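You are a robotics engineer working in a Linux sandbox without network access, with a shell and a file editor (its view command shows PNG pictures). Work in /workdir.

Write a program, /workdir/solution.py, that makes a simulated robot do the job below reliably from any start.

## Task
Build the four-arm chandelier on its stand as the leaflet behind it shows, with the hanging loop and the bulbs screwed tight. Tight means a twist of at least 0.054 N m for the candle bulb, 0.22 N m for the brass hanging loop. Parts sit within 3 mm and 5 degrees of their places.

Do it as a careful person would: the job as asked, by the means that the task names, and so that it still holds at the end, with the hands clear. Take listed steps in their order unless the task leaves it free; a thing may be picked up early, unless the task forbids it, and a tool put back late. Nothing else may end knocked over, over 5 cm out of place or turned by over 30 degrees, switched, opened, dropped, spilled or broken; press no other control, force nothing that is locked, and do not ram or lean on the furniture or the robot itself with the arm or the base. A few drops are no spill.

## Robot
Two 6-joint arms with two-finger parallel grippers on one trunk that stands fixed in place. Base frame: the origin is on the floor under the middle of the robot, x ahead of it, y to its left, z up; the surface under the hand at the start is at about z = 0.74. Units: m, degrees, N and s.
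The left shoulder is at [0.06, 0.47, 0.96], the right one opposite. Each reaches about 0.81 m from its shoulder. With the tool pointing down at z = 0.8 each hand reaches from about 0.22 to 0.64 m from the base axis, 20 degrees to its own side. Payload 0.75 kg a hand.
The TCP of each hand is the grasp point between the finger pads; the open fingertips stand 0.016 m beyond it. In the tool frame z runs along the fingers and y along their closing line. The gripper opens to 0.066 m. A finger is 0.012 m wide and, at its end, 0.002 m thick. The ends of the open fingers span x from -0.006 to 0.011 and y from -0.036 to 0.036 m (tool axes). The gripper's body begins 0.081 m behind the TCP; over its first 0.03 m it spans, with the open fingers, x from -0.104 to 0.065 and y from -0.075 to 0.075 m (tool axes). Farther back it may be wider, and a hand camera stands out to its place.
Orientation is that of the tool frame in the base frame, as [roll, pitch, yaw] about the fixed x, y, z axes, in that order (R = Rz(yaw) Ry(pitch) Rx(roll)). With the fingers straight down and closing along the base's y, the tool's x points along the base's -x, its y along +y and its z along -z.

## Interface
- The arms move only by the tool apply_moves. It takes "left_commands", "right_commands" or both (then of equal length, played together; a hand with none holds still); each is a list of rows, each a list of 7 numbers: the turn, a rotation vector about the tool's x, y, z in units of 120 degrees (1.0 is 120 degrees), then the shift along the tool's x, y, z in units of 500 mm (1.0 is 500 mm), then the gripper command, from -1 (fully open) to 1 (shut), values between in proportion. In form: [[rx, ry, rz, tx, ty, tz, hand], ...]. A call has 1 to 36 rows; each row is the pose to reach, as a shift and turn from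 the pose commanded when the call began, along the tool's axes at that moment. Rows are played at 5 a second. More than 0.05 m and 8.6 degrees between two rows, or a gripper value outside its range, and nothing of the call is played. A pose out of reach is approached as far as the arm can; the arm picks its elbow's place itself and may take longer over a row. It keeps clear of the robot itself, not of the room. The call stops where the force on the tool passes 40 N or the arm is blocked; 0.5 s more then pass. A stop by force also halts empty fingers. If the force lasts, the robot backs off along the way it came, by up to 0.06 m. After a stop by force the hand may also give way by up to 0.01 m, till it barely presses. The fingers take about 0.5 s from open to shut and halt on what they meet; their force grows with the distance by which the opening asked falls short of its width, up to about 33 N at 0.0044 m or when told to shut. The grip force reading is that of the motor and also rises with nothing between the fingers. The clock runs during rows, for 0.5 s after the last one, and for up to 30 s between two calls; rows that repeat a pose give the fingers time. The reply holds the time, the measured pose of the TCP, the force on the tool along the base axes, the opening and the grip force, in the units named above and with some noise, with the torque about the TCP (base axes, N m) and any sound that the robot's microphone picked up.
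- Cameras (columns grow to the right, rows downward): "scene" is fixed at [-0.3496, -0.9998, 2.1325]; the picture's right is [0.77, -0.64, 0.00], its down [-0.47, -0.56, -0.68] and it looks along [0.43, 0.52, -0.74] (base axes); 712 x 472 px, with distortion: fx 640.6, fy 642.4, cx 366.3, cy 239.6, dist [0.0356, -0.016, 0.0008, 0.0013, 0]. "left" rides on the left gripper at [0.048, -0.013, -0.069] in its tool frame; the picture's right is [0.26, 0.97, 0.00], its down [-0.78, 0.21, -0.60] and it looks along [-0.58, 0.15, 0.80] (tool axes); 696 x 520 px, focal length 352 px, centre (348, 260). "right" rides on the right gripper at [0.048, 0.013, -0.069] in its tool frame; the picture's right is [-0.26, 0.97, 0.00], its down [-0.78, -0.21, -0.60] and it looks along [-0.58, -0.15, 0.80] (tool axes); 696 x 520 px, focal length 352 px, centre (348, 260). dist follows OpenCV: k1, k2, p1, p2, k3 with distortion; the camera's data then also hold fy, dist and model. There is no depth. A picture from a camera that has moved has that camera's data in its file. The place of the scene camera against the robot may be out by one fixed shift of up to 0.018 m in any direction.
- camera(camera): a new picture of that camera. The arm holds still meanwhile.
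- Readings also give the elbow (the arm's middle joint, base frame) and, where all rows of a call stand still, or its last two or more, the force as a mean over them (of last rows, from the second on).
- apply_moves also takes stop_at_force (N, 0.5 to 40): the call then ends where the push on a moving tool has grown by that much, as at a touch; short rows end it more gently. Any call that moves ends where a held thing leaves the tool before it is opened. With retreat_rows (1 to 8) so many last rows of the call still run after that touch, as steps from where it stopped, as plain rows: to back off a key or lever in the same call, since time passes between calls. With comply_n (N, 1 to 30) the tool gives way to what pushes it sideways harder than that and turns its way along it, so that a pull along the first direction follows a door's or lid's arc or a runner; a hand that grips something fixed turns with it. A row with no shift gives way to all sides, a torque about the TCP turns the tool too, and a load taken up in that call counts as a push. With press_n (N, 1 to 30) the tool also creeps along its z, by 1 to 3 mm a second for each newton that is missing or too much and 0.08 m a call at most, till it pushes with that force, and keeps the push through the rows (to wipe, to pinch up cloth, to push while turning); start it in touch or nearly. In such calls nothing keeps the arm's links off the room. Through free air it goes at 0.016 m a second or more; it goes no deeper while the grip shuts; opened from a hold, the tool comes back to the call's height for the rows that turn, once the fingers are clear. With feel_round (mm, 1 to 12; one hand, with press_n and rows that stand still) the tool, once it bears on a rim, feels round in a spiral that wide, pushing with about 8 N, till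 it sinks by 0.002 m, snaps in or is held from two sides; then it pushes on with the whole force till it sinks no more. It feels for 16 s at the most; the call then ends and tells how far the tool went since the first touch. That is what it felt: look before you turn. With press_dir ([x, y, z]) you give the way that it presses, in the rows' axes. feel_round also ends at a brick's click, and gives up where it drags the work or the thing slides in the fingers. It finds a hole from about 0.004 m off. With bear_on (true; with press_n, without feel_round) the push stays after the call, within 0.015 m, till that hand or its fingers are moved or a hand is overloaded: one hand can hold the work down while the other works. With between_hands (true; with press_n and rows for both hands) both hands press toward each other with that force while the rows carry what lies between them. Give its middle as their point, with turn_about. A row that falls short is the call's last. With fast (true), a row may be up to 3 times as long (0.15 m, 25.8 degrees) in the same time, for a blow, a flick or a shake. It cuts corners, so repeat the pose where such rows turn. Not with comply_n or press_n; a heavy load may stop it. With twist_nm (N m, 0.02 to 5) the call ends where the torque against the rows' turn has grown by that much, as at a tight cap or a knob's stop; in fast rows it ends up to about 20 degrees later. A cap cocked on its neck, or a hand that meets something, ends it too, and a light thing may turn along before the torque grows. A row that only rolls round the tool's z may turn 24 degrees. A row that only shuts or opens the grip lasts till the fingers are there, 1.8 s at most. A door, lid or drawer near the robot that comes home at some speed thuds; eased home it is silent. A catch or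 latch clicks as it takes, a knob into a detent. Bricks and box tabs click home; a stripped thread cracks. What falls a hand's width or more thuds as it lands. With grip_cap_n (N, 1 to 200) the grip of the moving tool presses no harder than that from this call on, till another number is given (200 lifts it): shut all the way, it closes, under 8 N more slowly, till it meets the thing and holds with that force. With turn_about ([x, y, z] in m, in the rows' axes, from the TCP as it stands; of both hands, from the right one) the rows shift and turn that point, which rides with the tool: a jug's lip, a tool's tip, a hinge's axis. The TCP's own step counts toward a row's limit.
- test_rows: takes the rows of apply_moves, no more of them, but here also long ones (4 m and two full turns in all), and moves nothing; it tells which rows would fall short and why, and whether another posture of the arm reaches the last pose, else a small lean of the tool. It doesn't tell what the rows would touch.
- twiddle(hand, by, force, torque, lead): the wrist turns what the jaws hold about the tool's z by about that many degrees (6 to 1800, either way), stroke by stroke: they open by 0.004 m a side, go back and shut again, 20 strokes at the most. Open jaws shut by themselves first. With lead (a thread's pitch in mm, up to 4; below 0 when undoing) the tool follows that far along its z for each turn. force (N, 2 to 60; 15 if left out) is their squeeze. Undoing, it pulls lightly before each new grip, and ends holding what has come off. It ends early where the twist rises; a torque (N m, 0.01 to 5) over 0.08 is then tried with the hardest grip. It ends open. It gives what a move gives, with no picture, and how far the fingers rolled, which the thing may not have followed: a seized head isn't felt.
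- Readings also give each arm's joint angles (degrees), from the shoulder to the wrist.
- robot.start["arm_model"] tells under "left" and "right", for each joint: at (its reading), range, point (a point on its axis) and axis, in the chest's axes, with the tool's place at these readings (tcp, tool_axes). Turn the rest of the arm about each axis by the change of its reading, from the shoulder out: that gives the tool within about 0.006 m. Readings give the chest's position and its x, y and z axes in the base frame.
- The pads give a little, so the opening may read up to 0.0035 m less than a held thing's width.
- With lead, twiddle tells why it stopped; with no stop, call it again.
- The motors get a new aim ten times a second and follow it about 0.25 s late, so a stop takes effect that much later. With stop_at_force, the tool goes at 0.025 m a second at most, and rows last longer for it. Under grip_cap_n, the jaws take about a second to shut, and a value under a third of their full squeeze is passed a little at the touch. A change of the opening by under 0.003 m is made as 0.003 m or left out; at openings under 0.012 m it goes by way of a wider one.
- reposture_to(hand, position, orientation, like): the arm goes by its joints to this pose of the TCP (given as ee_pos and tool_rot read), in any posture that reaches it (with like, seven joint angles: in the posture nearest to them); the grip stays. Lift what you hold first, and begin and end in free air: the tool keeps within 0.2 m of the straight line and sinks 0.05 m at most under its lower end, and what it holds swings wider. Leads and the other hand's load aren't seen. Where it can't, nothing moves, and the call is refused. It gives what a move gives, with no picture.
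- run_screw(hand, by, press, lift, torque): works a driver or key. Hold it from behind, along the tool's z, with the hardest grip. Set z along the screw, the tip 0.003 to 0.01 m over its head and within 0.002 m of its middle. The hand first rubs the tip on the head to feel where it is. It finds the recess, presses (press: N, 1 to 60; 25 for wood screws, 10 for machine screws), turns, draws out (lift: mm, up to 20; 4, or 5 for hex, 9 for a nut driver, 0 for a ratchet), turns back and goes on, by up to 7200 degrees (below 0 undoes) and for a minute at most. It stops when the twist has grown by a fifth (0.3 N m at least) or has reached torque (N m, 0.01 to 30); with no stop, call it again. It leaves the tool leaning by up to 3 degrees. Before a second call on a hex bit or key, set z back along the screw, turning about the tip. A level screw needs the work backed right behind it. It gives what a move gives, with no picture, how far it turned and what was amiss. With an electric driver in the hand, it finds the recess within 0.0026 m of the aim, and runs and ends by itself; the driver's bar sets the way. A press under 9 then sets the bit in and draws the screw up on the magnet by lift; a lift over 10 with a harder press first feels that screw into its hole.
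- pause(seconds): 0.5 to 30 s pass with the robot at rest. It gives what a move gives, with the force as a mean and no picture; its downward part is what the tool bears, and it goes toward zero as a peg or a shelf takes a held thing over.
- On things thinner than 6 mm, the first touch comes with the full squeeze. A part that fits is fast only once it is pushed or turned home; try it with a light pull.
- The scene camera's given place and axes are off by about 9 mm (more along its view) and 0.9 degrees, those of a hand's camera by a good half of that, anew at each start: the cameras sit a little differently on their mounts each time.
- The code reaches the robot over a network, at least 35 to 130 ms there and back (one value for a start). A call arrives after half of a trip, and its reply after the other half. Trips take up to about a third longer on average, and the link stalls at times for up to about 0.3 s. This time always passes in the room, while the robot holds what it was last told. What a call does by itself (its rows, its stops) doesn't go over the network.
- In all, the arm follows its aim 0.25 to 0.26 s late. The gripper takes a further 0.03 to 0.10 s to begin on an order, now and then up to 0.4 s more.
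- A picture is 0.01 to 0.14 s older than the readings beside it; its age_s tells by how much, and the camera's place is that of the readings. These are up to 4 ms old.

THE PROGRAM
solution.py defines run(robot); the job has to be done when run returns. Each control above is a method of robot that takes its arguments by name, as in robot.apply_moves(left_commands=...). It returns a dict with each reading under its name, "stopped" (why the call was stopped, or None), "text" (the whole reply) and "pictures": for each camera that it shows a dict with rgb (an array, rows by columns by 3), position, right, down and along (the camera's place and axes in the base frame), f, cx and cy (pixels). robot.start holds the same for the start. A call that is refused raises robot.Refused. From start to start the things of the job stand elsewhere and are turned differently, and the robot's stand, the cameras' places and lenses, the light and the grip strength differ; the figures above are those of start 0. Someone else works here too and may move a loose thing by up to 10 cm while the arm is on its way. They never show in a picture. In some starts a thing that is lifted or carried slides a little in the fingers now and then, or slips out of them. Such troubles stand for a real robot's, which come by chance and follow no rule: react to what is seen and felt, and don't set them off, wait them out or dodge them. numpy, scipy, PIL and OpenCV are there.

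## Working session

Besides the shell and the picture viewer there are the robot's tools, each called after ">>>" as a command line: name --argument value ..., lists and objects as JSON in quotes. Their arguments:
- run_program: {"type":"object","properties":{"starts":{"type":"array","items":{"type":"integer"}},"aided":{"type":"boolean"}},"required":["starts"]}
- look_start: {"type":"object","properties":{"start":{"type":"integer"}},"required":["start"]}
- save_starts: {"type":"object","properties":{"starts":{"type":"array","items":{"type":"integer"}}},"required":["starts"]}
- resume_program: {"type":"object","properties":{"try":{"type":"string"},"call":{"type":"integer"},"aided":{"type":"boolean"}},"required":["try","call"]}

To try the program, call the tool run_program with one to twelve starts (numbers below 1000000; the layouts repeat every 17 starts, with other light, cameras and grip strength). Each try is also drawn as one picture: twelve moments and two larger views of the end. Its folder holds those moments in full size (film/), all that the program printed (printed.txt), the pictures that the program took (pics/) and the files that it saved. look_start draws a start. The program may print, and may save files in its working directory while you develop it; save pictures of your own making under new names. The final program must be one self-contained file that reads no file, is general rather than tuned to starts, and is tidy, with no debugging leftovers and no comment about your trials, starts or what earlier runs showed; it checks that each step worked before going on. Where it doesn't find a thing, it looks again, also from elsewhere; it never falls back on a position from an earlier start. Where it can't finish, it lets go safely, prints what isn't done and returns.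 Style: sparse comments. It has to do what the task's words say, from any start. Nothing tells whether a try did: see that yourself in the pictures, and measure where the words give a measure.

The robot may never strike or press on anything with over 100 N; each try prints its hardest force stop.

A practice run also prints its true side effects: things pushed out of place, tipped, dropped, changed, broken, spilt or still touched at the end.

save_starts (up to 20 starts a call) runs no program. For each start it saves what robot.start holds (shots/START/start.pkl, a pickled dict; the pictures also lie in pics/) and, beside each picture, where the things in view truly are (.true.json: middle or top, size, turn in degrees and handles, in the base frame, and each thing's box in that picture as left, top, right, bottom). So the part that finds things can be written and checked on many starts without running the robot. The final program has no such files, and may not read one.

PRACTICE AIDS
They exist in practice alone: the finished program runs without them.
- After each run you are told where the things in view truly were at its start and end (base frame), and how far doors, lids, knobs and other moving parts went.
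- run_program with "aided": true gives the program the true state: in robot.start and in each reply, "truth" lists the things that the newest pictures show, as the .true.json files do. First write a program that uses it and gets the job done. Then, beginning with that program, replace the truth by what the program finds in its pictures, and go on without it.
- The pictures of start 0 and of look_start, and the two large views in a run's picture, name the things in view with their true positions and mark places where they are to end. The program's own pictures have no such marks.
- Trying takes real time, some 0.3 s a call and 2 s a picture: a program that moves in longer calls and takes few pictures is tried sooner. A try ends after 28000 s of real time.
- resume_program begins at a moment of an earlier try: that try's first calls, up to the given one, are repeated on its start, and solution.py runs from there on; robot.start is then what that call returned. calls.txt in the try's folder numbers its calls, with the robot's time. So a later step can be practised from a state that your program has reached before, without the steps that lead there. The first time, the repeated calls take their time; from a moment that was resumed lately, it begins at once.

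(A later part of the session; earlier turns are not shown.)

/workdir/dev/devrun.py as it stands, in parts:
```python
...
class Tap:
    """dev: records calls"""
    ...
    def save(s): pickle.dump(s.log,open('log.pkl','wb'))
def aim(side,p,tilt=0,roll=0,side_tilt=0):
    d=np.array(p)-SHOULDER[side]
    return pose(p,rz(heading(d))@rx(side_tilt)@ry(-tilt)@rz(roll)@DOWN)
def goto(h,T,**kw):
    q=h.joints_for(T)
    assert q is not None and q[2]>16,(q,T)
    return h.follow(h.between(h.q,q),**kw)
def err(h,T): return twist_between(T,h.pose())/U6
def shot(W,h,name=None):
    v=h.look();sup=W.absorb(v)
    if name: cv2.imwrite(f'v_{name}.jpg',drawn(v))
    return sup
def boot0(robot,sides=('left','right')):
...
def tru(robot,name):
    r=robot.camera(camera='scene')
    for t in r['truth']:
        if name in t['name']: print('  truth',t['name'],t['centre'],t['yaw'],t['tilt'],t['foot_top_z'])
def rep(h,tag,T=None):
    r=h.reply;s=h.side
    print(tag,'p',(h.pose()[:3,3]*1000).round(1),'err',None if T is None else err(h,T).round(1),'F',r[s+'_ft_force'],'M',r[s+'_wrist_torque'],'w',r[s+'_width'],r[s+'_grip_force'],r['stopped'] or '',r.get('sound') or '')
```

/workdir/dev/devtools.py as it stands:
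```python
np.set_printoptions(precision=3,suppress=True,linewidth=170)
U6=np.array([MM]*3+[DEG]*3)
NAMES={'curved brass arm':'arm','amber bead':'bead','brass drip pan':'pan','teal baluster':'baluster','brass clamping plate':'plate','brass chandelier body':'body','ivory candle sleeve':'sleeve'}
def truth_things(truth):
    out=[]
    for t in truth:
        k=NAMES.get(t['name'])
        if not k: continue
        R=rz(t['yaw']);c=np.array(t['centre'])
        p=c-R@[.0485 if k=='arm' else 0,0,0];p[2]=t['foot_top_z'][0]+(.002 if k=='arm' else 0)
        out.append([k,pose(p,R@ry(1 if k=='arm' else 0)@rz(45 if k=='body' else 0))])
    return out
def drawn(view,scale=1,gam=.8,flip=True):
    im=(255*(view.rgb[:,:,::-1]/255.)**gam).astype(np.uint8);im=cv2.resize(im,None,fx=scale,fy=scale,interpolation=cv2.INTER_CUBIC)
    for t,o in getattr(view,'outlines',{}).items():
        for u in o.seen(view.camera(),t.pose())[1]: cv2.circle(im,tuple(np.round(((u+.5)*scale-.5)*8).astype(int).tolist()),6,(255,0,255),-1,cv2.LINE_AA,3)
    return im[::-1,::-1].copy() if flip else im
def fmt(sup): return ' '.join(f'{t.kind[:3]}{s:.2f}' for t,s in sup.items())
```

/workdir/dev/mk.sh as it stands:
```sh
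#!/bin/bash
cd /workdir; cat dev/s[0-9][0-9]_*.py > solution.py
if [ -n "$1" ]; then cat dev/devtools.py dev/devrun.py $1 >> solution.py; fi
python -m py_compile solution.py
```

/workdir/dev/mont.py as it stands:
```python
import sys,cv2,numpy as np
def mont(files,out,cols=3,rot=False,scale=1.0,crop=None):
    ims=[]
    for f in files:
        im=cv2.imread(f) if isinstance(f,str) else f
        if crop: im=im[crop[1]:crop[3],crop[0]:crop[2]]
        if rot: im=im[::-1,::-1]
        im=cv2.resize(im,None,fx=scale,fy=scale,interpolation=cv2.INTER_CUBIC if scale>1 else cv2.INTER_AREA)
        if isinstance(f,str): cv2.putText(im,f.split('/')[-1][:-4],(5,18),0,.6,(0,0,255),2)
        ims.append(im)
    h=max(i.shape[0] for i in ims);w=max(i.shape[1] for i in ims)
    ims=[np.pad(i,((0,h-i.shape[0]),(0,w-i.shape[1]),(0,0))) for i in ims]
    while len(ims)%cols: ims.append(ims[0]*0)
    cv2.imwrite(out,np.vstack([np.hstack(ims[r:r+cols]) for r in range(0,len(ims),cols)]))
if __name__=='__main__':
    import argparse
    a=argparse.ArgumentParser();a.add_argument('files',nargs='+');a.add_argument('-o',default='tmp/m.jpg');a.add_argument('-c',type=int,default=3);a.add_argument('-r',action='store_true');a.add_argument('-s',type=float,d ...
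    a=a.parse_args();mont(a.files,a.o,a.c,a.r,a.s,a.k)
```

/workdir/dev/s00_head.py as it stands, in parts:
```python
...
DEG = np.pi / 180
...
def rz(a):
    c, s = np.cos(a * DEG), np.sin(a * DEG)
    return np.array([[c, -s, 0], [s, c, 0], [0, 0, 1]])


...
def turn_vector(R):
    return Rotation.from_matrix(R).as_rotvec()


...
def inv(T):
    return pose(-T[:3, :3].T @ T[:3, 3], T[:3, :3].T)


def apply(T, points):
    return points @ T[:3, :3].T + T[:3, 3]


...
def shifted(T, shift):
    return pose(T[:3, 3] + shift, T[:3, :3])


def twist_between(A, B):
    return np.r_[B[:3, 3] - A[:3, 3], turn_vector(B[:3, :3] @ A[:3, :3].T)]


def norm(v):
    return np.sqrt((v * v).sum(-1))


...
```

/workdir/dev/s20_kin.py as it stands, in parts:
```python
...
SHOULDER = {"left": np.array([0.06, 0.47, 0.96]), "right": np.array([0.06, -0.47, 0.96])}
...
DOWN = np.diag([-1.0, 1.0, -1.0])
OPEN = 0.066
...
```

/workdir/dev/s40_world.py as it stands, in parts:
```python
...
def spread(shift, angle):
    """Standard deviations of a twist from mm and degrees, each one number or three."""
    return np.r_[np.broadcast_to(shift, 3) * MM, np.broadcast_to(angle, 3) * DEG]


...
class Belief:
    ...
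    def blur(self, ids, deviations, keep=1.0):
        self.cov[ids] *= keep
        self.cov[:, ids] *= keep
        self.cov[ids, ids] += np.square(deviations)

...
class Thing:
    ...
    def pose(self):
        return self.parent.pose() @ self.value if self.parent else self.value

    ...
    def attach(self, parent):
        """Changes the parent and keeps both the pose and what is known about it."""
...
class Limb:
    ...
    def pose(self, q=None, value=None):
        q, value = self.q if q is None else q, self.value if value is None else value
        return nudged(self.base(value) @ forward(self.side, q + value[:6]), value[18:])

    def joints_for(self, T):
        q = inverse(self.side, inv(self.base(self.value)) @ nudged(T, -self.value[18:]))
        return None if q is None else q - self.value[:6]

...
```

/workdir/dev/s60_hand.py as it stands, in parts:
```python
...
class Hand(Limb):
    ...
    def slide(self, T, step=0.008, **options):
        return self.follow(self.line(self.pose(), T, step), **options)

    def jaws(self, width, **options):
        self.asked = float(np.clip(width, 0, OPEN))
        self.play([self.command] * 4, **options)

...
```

>>> run_program --starts '[0]' --aided true

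```text
start 0: the program ran to its end; ended at 99 s after 50 calls; force stops 0; side effects: none; picture: runs/013_start0/film.png
truly, at the start (base frame, m): brass chandelier body middle [0.365, -0.016, 0.848], turned -28.0 degrees; curved brass arm middle [0.331, 0.257, 0.793], turned -90.0 degrees; brass drip pan middle [0.3, -0.258, 0.759], turned -111.0 degrees; ivory candle sleeve middle [0.447, -0.297, 0.772], turned -80.0 degrees; curved brass arm middle [0.406, 0.257, 0.793], turned -90.0 degrees; brass drip pan middle [0.405, -0.24, 0.759], turned -90.0 degrees; ivory candle sleeve middle [0.589, -0.323, 0.772], turned -104.0 degrees; curved brass arm middle [0.481, 0.257, 0.793], turned -90.0 degrees; brass drip pan middle [0.48, -0.24, 0.759], turned -90.0 degrees; ivory candle sleeve middle [0.43, -0.47, 0.76], turned -177.0 degrees; curved brass arm middle [0.554, 0.257, 0.793], turned -90.0 degrees; brass drip pan middle [0.556, -0.024, 0.759], turned 109.0 degrees; ivory candle sleeve middle [0.583, -0.466, 0.76], turned -61.0 degrees; brass clamping plate middle [0.33, 0.13, 0.758], turned -90.0 degrees; teal baluster middle [0.405, 0.13, 0.778], turned -90.0 degrees; amber bead middle [0.441, -0.172, 0.767], turned -51.0 degrees
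truly, at the end (base frame, m): brass chandelier body middle [0.377, -0.091, 0.848], turned -20.0 degrees; curved brass arm middle [0.332, 0.257, 0.793], turned -90.0 degrees; brass drip pan middle [0.3, -0.258, 0.759], turned -111.0 degrees; ivory candle sleeve middle [0.447, -0.297, 0.772], turned -80.0 degrees; curved brass arm middle [0.407, 0.257, 0.793], turned -90.0 degrees; brass drip pan middle [0.405, -0.24, 0.759], turned -90.0 degrees; ivory candle sleeve middle [0.589, -0.323, 0.772], turned -104.0 degrees; curved brass arm middle [0.482, 0.257, 0.793], turned -90.0 degrees; brass drip pan middle [0.48, -0.24, 0.759], turned -90.0 degrees; ivory candle sleeve middle [0.43, -0.47, 0.76], turned -177.0 degrees; curved brass arm middle [0.553, 0.257, 0.793], turned -90.0 degrees; brass drip pan middle [0.556, -0.024, 0.759], turned 109.0 degrees; ivory candle sleeve middle [0.583, -0.466, 0.76], turned -61.0 degrees; brass clamping plate middle [0.33, 0.13, 0.758], turned -90.0 degrees; teal baluster middle [0.405, 0.13, 0.778], turned -90.0 degrees; amber bead middle [0.441, -0.172, 0.767], turned -51.0 degrees
8 fin0.99 fin0.99
tra0.77 bod0.85 arm0.63 arm0.61 arm0.71 arm0.69 bal0.90 bea0.89 pan0.74 pan0.80 pan0.74 pan0.73 fin0.97 fin0.98
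tra0.88 bod0.78 bea0.97 loo0.77 pan0.63 pan0.62 pan0.76 pan0.69 sle0.78 fin0.99 fin0.99
[ 47.849  37.003  96.829  23.024  32.553 119.609] [ 0.    -0.94   0.342]
[ 48.336  37.312  95.662  22.364  33.192 -59.191] [-0.     0.94  -0.342]
at p [365.   68.6 771.4] err [-0.2  0.2 -0.1  0.2  0.1  0.2] F [5.5, -4.5, -1.0] M [0.18, 0.54, -0.08] w 0.0661 0.0  
push p [366.   59.9 771.4] err [ 0.9  1.5 -0.1 -0.   0.  -0.2] F [-11.5, 14.5, 4.7] M [-0.12, -0.25, 0.02] w 0.0661 0.0  
  truth brass chandelier body [0.365, -0.016, 0.848] -28.0 0 [0.752, 0.945]
push p [368.4  54.9 771.3] err [ 3.2  6.4 -0.3  0.6  0.  -0.8] F [-13.9, 25.8, 11.5] M [-0.06, 0.02, -0.19] w 0.0661 0.5  
  truth brass chandelier body [0.366, -0.02, 0.848] -27.0 0 [0.752, 0.945]
push p [370.1  45.3 771.7] err [ 5.   6.9  0.2  0.7 -0.4 -0.6] F [-13.4, 24.4, 10.5] M [-0.12, -0.01, -0.1] w 0.0661 0.4  
  truth brass chandelier body [0.368, -0.03, 0.848] -26.0 0 [0.752, 0.945]
push p [372.4  25.2 771.7] err [ 7.3  6.7  0.1  0.7 -0.   0.2] F [-12.0, 23.6, 9.4] M [-0.12, -0.13, 0.07] w 0.0661 0.2  
  truth brass chandelier body [0.372, -0.05, 0.848] -23.0 0 [0.752, 0.945]
push p [374.2   7.4 771.7] err [ 9.1  9.   0.1  0.8 -0.   0.6] F [-13.3, 27.8, 9.9] M [-0.15, -0.02, 0.04] w 0.0661 0.6  
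  truth brass chandelier body [0.374, -0.067, 0.848] -22.0 0 [0.752, 0.945]
push p [376.  -16.2 771.6] err [10.9 10.4  0.1  0.7 -0.1  0.9] F [-11.7, 30.0, 11.1] M [-0.18, -0.02, 0.06] w 0.0661 0.1  
  truth brass chandelier body [0.376, -0.091, 0.848] -20.0 0 [0.752, 0.945]
at p [377.6 -88.7 879.1] err [-0.3  0.  -0.9 -0.1  0.2 -0.2] F [-2.0, -2.7, -5.6] M [0.23, -0.17, 0.01] w 0.0661 0.2  
shut p [377.8 -88.8 879.3] err [-0.1 -0.1 -0.7 -0.1  0.1  0. ] F [-1.6, -1.2, -1.3] M [0.2, -0.14, 0.1] w 0.0094 32.5  
turn p [377.1 -88.5 879.5] err [-0.8  0.2 -0.5 -0.2  0.2 -0.7] F [1.1, 1.1, -0.3] M [0.25, -0.09, -0.21] w 0.0094 32.4  
  truth brass chandelier body [0.376, -0.091, 0.848] -20.0 0 [0.752, 0.945]
turn p [376.5 -87.9 879.5] err [-1.4  0.8 -0.5 -0.1  0.3 -0.2] F [7.3, 13.3, 0.4] M [-0.21, 0.16, -0.03] w 0.0094 32.7  
  truth brass chandelier body [0.376, -0.091, 0.848] -20.0 0 [0.752, 0.945]
turn p [375.  -87.9 879.6] err [-2.9  0.8 -0.4 -0.   0.6  0. ] F [9.3, 15.7, 2.3] M [-0.25, 0.16, -0.02] w 0.0094 33.3  
  truth brass chandelier body [0.377, -0.091, 0.848] -20.0 0 [0.752, 0.945]
```

```bash
cd /workdir; cut -c1-230 $(ls -d runs/*|tail -1)/printed.txt | head -16|tail -10
```

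```text
[ 47.849  37.003  96.829  23.024  32.553 119.609] [ 0.    -0.94   0.342]
[ 48.336  37.312  95.662  22.364  33.192 -59.191] [-0.     0.94  -0.342]
at p [365.   68.6 771.4] err [-0.2  0.2 -0.1  0.2  0.1  0.2] F [5.5, -4.5, -1.0] M [0.18, 0.54, -0.08] w 0.0661 0.0  
push p [366.   59.9 771.4] err [ 0.9  1.5 -0.1 -0.   0.  -0.2] F [-11.5, 14.5, 4.7] M [-0.12, -0.25, 0.02] w 0.0661 0.0  
  truth brass chandelier body [0.365, -0.016, 0.848] -28.0 0 [0.752, 0.945]
push p [368.4  54.9 771.3] err [ 3.2  6.4 -0.3  0.6  0.  -0.8] F [-13.9, 25.8, 11.5] M [-0.06, 0.02, -0.19] w 0.0661 0.5  
  truth brass chandelier body [0.366, -0.02, 0.848] -27.0 0 [0.752, 0.945]
push p [370.1  45.3 771.7] err [ 5.   6.9  0.2  0.7 -0.4 -0.6] F [-13.4, 24.4, 10.5] M [-0.12, -0.01, -0.1] w 0.0661 0.4  
  truth brass chandelier body [0.368, -0.03, 0.848] -26.0 0 [0.752, 0.945]
push p [372.4  25.2 771.7] err [ 7.3  6.7  0.1  0.7 -0.   0.2] F [-12.0, 23.6, 9.4] M [-0.12, -0.13, 0.07] w 0.0661 0.2  
```

```bash
cd /workdir; cat >> dev/devrun.py <<'E'
def settle(h,T,tol=.5,n=4):
    for i in range(n):
        h.slide(T)
        if norm(err(h,T)[:3])<tol: break
    return i+1
def grab(W,h,t,width=0,**kw):
    h.jaws(width,**kw);t.attach(h);W.belief.blur(t.ids,spread(1,2))
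def show(t,T=None):
    sd=np.sqrt(np.diag(t.belief.cov)[t.ids])/U6
    return f"{t.kind} {(t.value[:3,3]*1000).round(1)} {(turn_vector(t.value[:3,:3])/DEG).round(1) if T is None else (twist_between(T,t.value)/U6).round(1)} sd {sd.round(1)}"
E
cat > tmp/e2.py <<'E'
def run(robot):
    robot=Tap(robot);W,H=boot0(robot);h=H['right'];b=W.body
    c=b.pose()[:3,3]
    G=aim('right',c+[0,0,.0874+.011],55,0)@pose([-.003,0,-.008])
    pre=G@pose([0,0,-.06])
    goto(h,shifted(pre,[0,0,.13]));h.slide(pre,.02);shot(W,h,'a');settle(h,G);rep(h,'at',G)
    h.jaws(0);rep(h,'shut',G);shot(W,h,'b')
    for d in([0,-.02],[0,-.05],[.03,-.05],[-.02,-.05],[-.02,0],[-.015,.035]):
        T=shifted(G,[*d,0]);h.slide(T,.005,learn=False);rep(h,'drag',T);tru(robot,'body')
    h.slide(h.pose());h.jaws(OPEN);h.slide(h.pose()@pose([0,0,-.06]));h.slide(shifted(h.pose(),[0,0,.15]),.02)
    b.value=shifted(b.value,[-.015,.03,0]);W.belief.blur(b.ids,spread((8,8,0),(0,0,8)));print(fmt(shot(W,h,'c')),show(b));tru(robot,'body')
    goto(h,aim('right',[.25,-.42,1.03]))
    pickle.dump((W,{s:{k:v for k,v in h.__dict__.items() if k!='robot'} for s,h in H.items()}),open('x.pkl','wb')) if 0 else 0
    h=H['left'];arm=[p for p in W.parts if p.kind=='arm'][1]
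    grasp=pose([.014,0,.046],rz(180)@DOWN)@pose([-.003,0,0])
    G=arm.pose()@grasp;print(h.joints_for(G))
    goto(h,shifted(G,[0,0,.15]));h.jaws(.03);h.slide(shifted(G,[0,0,.05]),.02);print(fmt(shot(W,h,'d')));G=arm.pose()@grasp
    settle(h,G);rep(h,'at',G);shot(W,h,'e');grab(W,h,arm);v0=arm.value;rep(h,'shut',G);print(fmt(shot(W,h,'f')),show(arm,v0))
    h.slide(shifted(G,[0,0,.2]),.01);W.belief.blur(arm.ids,spread(1,2));print(fmt(shot(W,h,'g')),show(arm,v0))
    k=min(range(4),key=lambda k:norm(apply(b.pose(),rz(90*k)@[.03,0,0])-SHOULDER['left']))
    seat=lambda dz:b.pose()@pose(R=rz(90*k))@pose([.029,0,.0874+dz])@inv(arm.value)
    print(h.joints_for(seat(.1)))
    goto(h,seat(.11));print(fmt(shot(W,h,'h')));h.slide(seat(.03),.02);print(fmt(shot(W,h,'i')),show(arm,v0));print(settle(h,seat(.004)));print(fmt(shot(W,h,'j')),show(arm,v0),show(b))
    print(settle(h,seat(.002),.3));rep(h,'above',seat(.002))
    for dz in(-.003,-.008,-.016,-.024,-.03):
        h.slide(seat(dz),.003,learn=False);rep(h,f'in {dz}',seat(dz))
    tru(robot,'arm');shot(W,h,'k')
    h.slide(h.pose());h.jaws(.03);arm.attach(b);W.belief.blur(arm.ids,spread(2,2));h.slide(shifted(h.pose(),[0,0,.1]),.02);print(fmt(shot(W,h,'l')),show(arm))
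    robot.save()
E
dev/mk.sh tmp/e2.py
```

```text
(no output)
```

>>> run_program --starts '[0]' --aided true

```text
start 0: the program ran to its end; ended at 137 s after 78 calls; force stops 0; side effects: none; picture: runs/014_start0/film.png
truly, at the start (base frame, m): brass chandelier body middle [0.365, -0.016, 0.848], turned -28.0 degrees; curved brass arm middle [0.331, 0.257, 0.793], turned -90.0 degrees; brass drip pan middle [0.3, -0.258, 0.759], turned -111.0 degrees; ivory candle sleeve middle [0.447, -0.297, 0.772], turned -80.0 degrees; curved brass arm middle [0.406, 0.257, 0.793], turned -90.0 degrees; brass drip pan middle [0.405, -0.24, 0.759], turned -90.0 degrees; ivory candle sleeve middle [0.589, -0.323, 0.772], turned -104.0 degrees; curved brass arm middle [0.481, 0.257, 0.793], turned -90.0 degrees; brass drip pan middle [0.48, -0.24, 0.759], turned -90.0 degrees; ivory candle sleeve middle [0.43, -0.47, 0.76], turned -177.0 degrees; curved brass arm middle [0.554, 0.257, 0.793], turned -90.0 degrees; brass drip pan middle [0.556, -0.024, 0.759], turned 109.0 degrees; ivory candle sleeve middle [0.583, -0.466, 0.76], turned -61.0 degrees; brass clamping plate middle [0.33, 0.13, 0.758], turned -90.0 degrees; teal baluster middle [0.405, 0.13, 0.778], turned -90.0 degrees; amber bead middle [0.441, -0.172, 0.767], turned -51.0 degrees
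truly, at the end (base frame, m): brass chandelier body middle [0.357, 0.007, 0.848], turned -20.0 degrees; curved brass arm middle [0.331, 0.257, 0.793], turned -90.0 degrees; brass drip pan middle [0.3, -0.258, 0.759], turned -111.0 degrees; ivory candle sleeve middle [0.447, -0.297, 0.772], turned -80.0 degrees; curved brass arm middle [0.267, 0.084, 0.754], turned 32.0 degrees; brass drip pan middle [0.405, -0.24, 0.759], turned -90.0 degrees; ivory candle sleeve middle [0.589, -0.323, 0.772], turned -104.0 degrees; curved brass arm middle [0.481, 0.257, 0.793], turned -90.0 degrees; brass drip pan middle [0.48, -0.24, 0.759], turned -90.0 degrees; ivory candle sleeve middle [0.43, -0.47, 0.76], turned -177.0 degrees; curved brass arm middle [0.554, 0.257, 0.793], turned -90.0 degrees; brass drip pan middle [0.556, -0.024, 0.759], turned 109.0 degrees; ivory candle sleeve middle [0.583, -0.466, 0.76], turned -61.0 degrees; brass clamping plate middle [0.33, 0.131, 0.758], turned -90.0 degrees; teal baluster middle [0.405, 0.13, 0.778], turned -90.0 degrees; amber bead middle [0.441, -0.172, 0.767], turned -51.0 degrees
  -1.4] F [-9.3, -26.4, 9.0] M [-0.05, -0.29, -0.1] w 0.0094 33.0  
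  truth brass chandelier body [0.357, 0.007, 0.849] -20.0 0 [0.752, 0.945]
tra0.26 bod0.61 arm0.13 arm0.17 arm0.23 loo0.22 fin1.00 fin0.99 body [350.3  28.5 752.3] [ 0.   0.1 16.9] sd [2.1 1.4 0.1 0.1 0.1 7.8]
  truth brass chandelier body [0.357, 0.007, 0.848] -20.0 0 [0.752, 0.945]
[ 27.696  23.801 111.477  -1.635  44.43  118.68 ]
tra0.42 arm0.85 arm0.76 arm0.73
at p [406.  294.  798.3] err [ 0.  -0.3 -0.   0.   0.  -0.1] F [-2.4, 2.1, -2.1] M [-0.21, -0.25, 0.04] w 0.0301 0.1  
shut p [406.1 294.4 798.3] err [ 0.1  0.1  0.   0.1 -0.1  0.1] F [6.1, -2.4, 0.5] M [0.09, 0.36, 0.06] w 0.0067 33.1  
tra0.43 arm0.79 arm0.94 arm0.77 arm [-9.6 -0.1 44.7] [ 1.2 -0.2 -1.2 -0.5  0.2  0.1] sd [0.6 0.8 0.8 0.5 1.3 0.8]
tra0.60 arm0.83 arm0.45 arm0.83 arm0.86 arm [-11.3  -0.3  43.9] [-0.5 -0.4 -2.1  0.8  0.  -3.1] sd [0.5 0.7 1.  0.6 1.8 0.7]
[ 56.279  26.875  66.705  -2.058  85.296 -19.037]
tra0.74 bod0.08 arm0.46 bal0.87 loo0.80
tra0.83 bod0.04 arm0.42 bal0.85 loo0.91 arm [-11.6  -0.1  44.7] [-0.7 -0.3 -1.3  1.2  1.2 -3.3] sd [0.4 0.7 0.7 0.6 1.5 0.7]
1
tra0.78 bod0.03 arm0.43 bal0.83 arm [-11.6  -0.1  44.8] [-0.8 -0.3 -1.2  1.4  1.4 -3.4] sd [0.3 0.7 0.7 0.5 1.4 0.7] body [350.3  28.5 752.4] [ 0.   0.1 16.9] sd [2.1 1.4 0.1 0.1 0.1 7.8]
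4
above p [338.3  68.1 886.2] err [ 0.1 -0.2 -0.1 -0.   0.1  0. ] F [4.1, -5.1, -1.3] M [0.24, 0.1, -0.04] w 0.0052 32.1  
in -0.003 p [338.3  68.2 881.8] err [ 0.1 -0.1  0.5 -0.1 -0.1  0.1] F [2.6, -3.3, 5.5] M [0.28, 0.26, 0.04] w 0.0052 32.9  
in -0.008 p [339.1  67.2 880.2] err [ 0.9 -1.1  3.9 -0.3 -0.2  0.1] F [2.3, -3.6, 10.7] M [0.15, 0.25, 0.01] w 0.0052 33.4  
in -0.016 p [340.6  67.  877.4] err [ 2.4 -1.3  9.1 -0.7 -0.8  0. ] F [3.5, -4.1, 14.9] M [0.13, 0.22, 0.01] w 0.005 32.7  
in -0.024 p [339.3  68.1 863.9] err [ 1.2 -0.2  3.7 -0.3 -0.4  0. ] F [0.0, 1.7, 7.2] M [-0.03, -0.09, -0.04] w 0.0047 32.7  
in -0.03 p [339.5  67.7 858.3] err [ 1.4 -0.6  4.  -0.4 -0.5  0.3] F [1.0, 0.3, 7.9] M [0.16, 0.19, 0.01] w 0.0047 32.9  
  truth curved brass arm [0.331, 0.257, 0.793] -90.0 1 [0.75, 0.836]
  truth curved brass arm [0.336, 0.087, 0.828] 101.0 57 [0.757, 0.9]
  truth curved brass arm [0.481, 0.257, 0.793] -90.0 1 [0.75, 0.836]
  truth curved brass arm [0.554, 0.257, 0.793] -90.0 1 [0.75, 0.836]
tra0.67 bod0.07 arm0.02 bal0.87 bea0.64 loo0.85 pan0.69 pan0.60 sle0.69 sle0.74 bul0.90 bul0.88 arm [ 1.5 26.5 61.6] [-1.1  0.4 90.2] sd [3.  2.4 2.1 2.4 2.1 8. ]
```

```bash
cd /workdir; R=$(ls -d runs/*|tail -1); cut -c1-250 $R/printed.txt | tail -n +7|head -30; python dev/mont.py $R/v_{b,c,d,f,g,h,j,k,l}.jpg -s .9
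```

```text
at p [362.5 -20.6 856.4] err [ 0.1 -0.6 -1.3  0.   0.4 -0. ] F [3.3, 2.6, -6.1] M [-0.25, 0.11, 0.06] w 0.0661 0.1  
shut p [362.1 -20.2 856.6] err [-0.3 -0.2 -1.1  0.   0.2 -0.1] F [2.1, 2.4, -3.8] M [0.28, -0.3, 0.08] w 0.0094 33.1  
drag p [353.9 -32.1 857.4] err [-8.5  7.8 -0.3  0.3  0.2  1. ] F [7.2, 22.6, -5.2] M [-0.12, 0.14, -0.1] w 0.0094 33.0  
  truth brass chandelier body [0.357, -0.028, 0.849] -22.0 0 [0.752, 0.945]
drag p [353.1 -60.6 857.9] err [-9.3  9.3  0.1  0.1  0.1  1.3] F [5.3, 21.8, -5.5] M [-0.07, 0.18, -0.08] w 0.0094 32.8  
  truth brass chandelier body [0.356, -0.056, 0.849] -17.0 0 [0.752, 0.945]
drag p [377.9 -60.5 856.7] err [-14.4   9.5  -1.1  -0.1   0.4   1.7] F [-19.3, -8.8, 8.4] M [-0.16, 0.25, 0.09] w 0.0094 32.8  
  truth brass chandelier body [0.381, -0.057, 0.848] -18.0 0 [0.752, 0.945]
drag p [351.7 -74.  857.7] err [ 9.3 -4.1  0.   0.1 -0.1 -1.4] F [18.6, 10.7, -9.0] M [0.23, -0.35, 0.07] w 0.0094 33.0  
  truth brass chandelier body [0.355, -0.07, 0.849] -20.0 0 [0.752, 0.945]
drag p [352.1 -30.4 855.8] err [  9.7 -10.4  -1.9  -0.7   0.6  -1.9] F [-7.1, -27.3, 8.1] M [-0.01, -0.3, 0.1] w 0.0094 32.7  
  truth brass chandelier body [0.353, -0.028, 0.848] -20.0 0 [0.752, 0.945]
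drag p [356.5   5.  855.3] err [  9.1 -10.1  -2.5  -0.6   0.4  -1.4] F [-9.3, -26.4, 9.0] M [-0.05, -0.29, -0.1] w 0.0094 33.0  
  truth brass chandelier body [0.357, 0.007, 0.849] -20.0 0 [0.752, 0.945]
tra0.26 bod0.61 arm0.13 arm0.17 arm0.23 loo0.22 fin1.00 fin0.99 body [350.3  28.5 752.3] [ 0.   0.1 16.9] sd [2.1 1.4 0.1 0.1 0.1 7.8]
  truth brass chandelier body [0.357, 0.007, 0.848] -20.0 0 [0.752, 0.945]
[ 27.696  23.801 111.477  -1.635  44.43  118.68 ]
tra0.42 arm0.85 arm0.76 arm0.73
at p [406.  294.  798.3] err [ 0.  -0.3 -0.   0.   0.  -0.1] F [-2.4, 2.1, -2.1] M [-0.21, -0.25, 0.04] w 0.0301 0.1  
shut p [406.1 294.4 798.3] err [ 0.1  0.1  0.   0.1 -0.1  0.1] F [6.1, -2.4, 0.5] M [0.09, 0.36, 0.06] w 0.0067 33.1  
tra0.43 arm0.79 arm0.94 arm0.77 arm [-9.6 -0.1 44.7] [ 1.2 -0.2 -1.2 -0.5  0.2  0.1] sd [0.6 0.8 0.8 0.5 1.3 0.8]
tra0.60 arm0.83 arm0.45 arm0.83 arm0.86 arm [-11.3  -0.3  43.9] [-0.5 -0.4 -2.1  0.8  0.  -3.1] sd [0.5 0.7 1.  0.6 1.8 0.7]
[ 56.279  26.875  66.705  -2.058  85.296 -19.037]
tra0.74 bod0.08 arm0.46 bal0.87 loo0.80
tra0.83 bod0.04 arm0.42 bal0.85 loo0.91 arm [-11.6  -0.1  44.7] [-0.7 -0.3 -1.3  1.2  1.2 -3.3] sd [0.4 0.7 0.7 0.6 1.5 0.7]
1
tra0.78 bod0.03 arm0.43 bal0.83 arm [-11.6  -0.1  44.8] [-0.8 -0.3 -1.2  1.4  1.4 -3.4] sd [0.3 0.7 0.7 0.5 1.4 0.7] body [350.3  28.5 752.4] [ 0.   0.1 16.9] sd [2.1 1.4 0.1 0.1 0.1 7.8]
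4
above p [338.3  68.1 886.2] err [ 0.1 -0.2 -0.1 -0.   0.1  0. ] F [4.1, -5.1, -1.3] M [0.24, 0.1, -0.04] w 0.0052 32.1  
in -0.003 p [338.3  68.2 881.8] err [ 0.1 -0.1  0.5 -0.1 -0.1  0.1] F [2.6, -3.3, 5.5] M [0.28, 0.26, 0.04] w 0.0052 32.9  
```

View /workdir/tmp/m.jpg

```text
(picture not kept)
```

```bash
cd /workdir; cat > tmp/l1.py <<'E'
import pickle,sys
log=pickle.load(open(sys.argv[1]+'/log.pkl','rb'))
for i,(n,kw,r) in enumerate(log):
    if i<46: continue
    if n=='camera':
        for t in r['truth']:
            if 'arm' in t['name'] and (t['centre'][2]>.8 or abs(t['centre'][0]-.406)<.01): print(i,'  ',t['centre'],t['yaw'],t['tilt'],t['foot_top_z'],t['size'])
    else: print(i,r['t'],r['left_ee_pos'],r['left_width'],r['left_grip_force'])
E
python tmp/l1.py runs/014_start0
```

```text
46 94.2 [0.4073, 0.2927, 0.9473] 0.0301 0.0
47 96.0 [0.4063, 0.293, 0.8475] 0.0301 0.1
48    [0.406, 0.257, 0.793] -90.0 1 [0.75, 0.836] [0.115, 0.028, 0.085]
49 98.6 [0.4059, 0.2931, 0.7991] 0.0301 0.1
50 99.6 [0.406, 0.2942, 0.7983] 0.0301 0.0
51 100.6 [0.4059, 0.2942, 0.7983] 0.0301 0.0
52 101.5 [0.4056, 0.2934, 0.7982] 0.0301 0.1
53    [0.406, 0.257, 0.793] -90.0 1 [0.75, 0.836] [0.115, 0.028, 0.085]
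54 103.3 [0.4059, 0.2932, 0.7982] 0.0067 33.1
55    [0.406, 0.257, 0.793] -90.0 1 [0.75, 0.835] [0.115, 0.028, 0.085]
56 108.4 [0.4063, 0.294, 0.9943] 0.0052 33.3
57    [0.405, 0.262, 0.977] -91.0 22 [0.916, 1.037] [0.115, 0.028, 0.085]
58 115.8 [0.3387, 0.0649, 0.9912] 0.0052 33.2
59    [0.331, 0.1, 0.974] 104.0 22 [0.913, 1.034] [0.115, 0.028, 0.085]
60 118.0 [0.3383, 0.0659, 0.9112] 0.0052 33.2
61    [0.331, 0.101, 0.893] 104.0 22 [0.833, 0.954] [0.115, 0.028, 0.085]
62 120.0 [0.3383, 0.0657, 0.8873] 0.0052 32.3
63    [0.331, 0.1, 0.869] 103.0 23 [0.807, 0.93] [0.115, 0.028, 0.085]
64 121.6 [0.3379, 0.0659, 0.8846] 0.0052 32.8
65 122.5 [0.3377, 0.0656, 0.8847] 0.0052 32.9
66 123.5 [0.3378, 0.0655, 0.885] 0.0052 33.2
67 124.5 [0.338, 0.0653, 0.8854] 0.0052 32.1
68 125.6 [0.338, 0.0654, 0.881] 0.0052 32.9
69 126.8 [0.3387, 0.0644, 0.8794] 0.0052 33.4
70 128.4 [0.3402, 0.0642, 0.8767] 0.005 32.7
71 130.4 [0.3389, 0.0653, 0.8632] 0.0047 32.7
72 131.9 [0.3391, 0.0649, 0.8576] 0.0047 32.9
73    [0.336, 0.087, 0.828] 101.0 57 [0.757, 0.9] [0.115, 0.028, 0.085]
74    [0.336, 0.087, 0.828] 101.0 57 [0.757, 0.9] [0.115, 0.028, 0.085]
75 133.6 [0.339, 0.0648, 0.8573] 0.0047 33.0
76 135.1 [0.3393, 0.0641, 0.8575] 0.0295 0.2
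77 136.9 [0.3398, 0.0635, 0.9571] 0.0295 0.1
```

```bash
cd /workdir; ls; ls dev tmp runs | head -120; wc -l dev/*.py; cat dev/mk.sh dev/lib.py
```

```text
__pycache__
dev
pics
runs
shots
solution.py
start0
tmp
dev:
ba.py
base0.py
base1.py
devrun.py
devtools.py
lib.py
mk.sh
mont.py
s00_head.py
s10_solids.py
s15_parts.py
s20_kin.py
s30_pic.py
s40_world.py
s60_hand.py
shapes_dev.py

runs:
002_start1
003_start0
004_start0
005_start0
006_start1
006_start2
006_start3
007_start1
008_start16
009_start0
010_start0
011_start0
012_start0
013_start0
014_start0

tmp:
an1.py
an2.py
ba1.pkl
ba1.py
ba2.pkl
ba2.py
ba3.pkl
ba3.py
ba4.pkl
ba4.py
c1.py
cams16.pkl
e1.py
e2.py
em.pkl
em1.py
em2.py
em3.py
f1.py
f2.py
init16.py
kin.py
l1.py
m.jpg
m2.jpg
p1.py
sfm.py
sfm16.pkl
sheet.py
sheet_left0.jpg
sheet_left1.jpg
sheet_right0.jpg
sheet_right1.jpg
sheet_scene0.jpg
sheet_scene1.jpg
t1.py
top.py
v.py
v2.py
  113 dev/ba.py
   44 dev/base0.py
   31 dev/base1.py
   57 dev/devrun.py
   18 dev/devtools.py
    5 dev/lib.py
   18 dev/mont.py
   84 dev/s00_head.py
  168 dev/s10_solids.py
   54 dev/s15_parts.py
   33 dev/s20_kin.py
   95 dev/s30_pic.py
  300 dev/s40_world.py
   90 dev/s60_hand.py
   57 dev/shapes_dev.py
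 1167 total
#!/bin/bash
cd /workdir; cat dev/s[0-9][0-9]_*.py > solution.py
if [ -n "$1" ]; then cat dev/devtools.py dev/devrun.py $1 >> solution.py; fi
python -m py_compile solution.py
import pickle,sys,json,os,time,glob
for f in sorted(glob.glob('/workdir/dev/s[0-9][0-9]_*.py')): exec(compile(open(f).read(),f,'exec'))
sys.path.insert(0,'/workdir/dev')
from mont import mont
exec(open('/workdir/dev/devtools.py').read())
```

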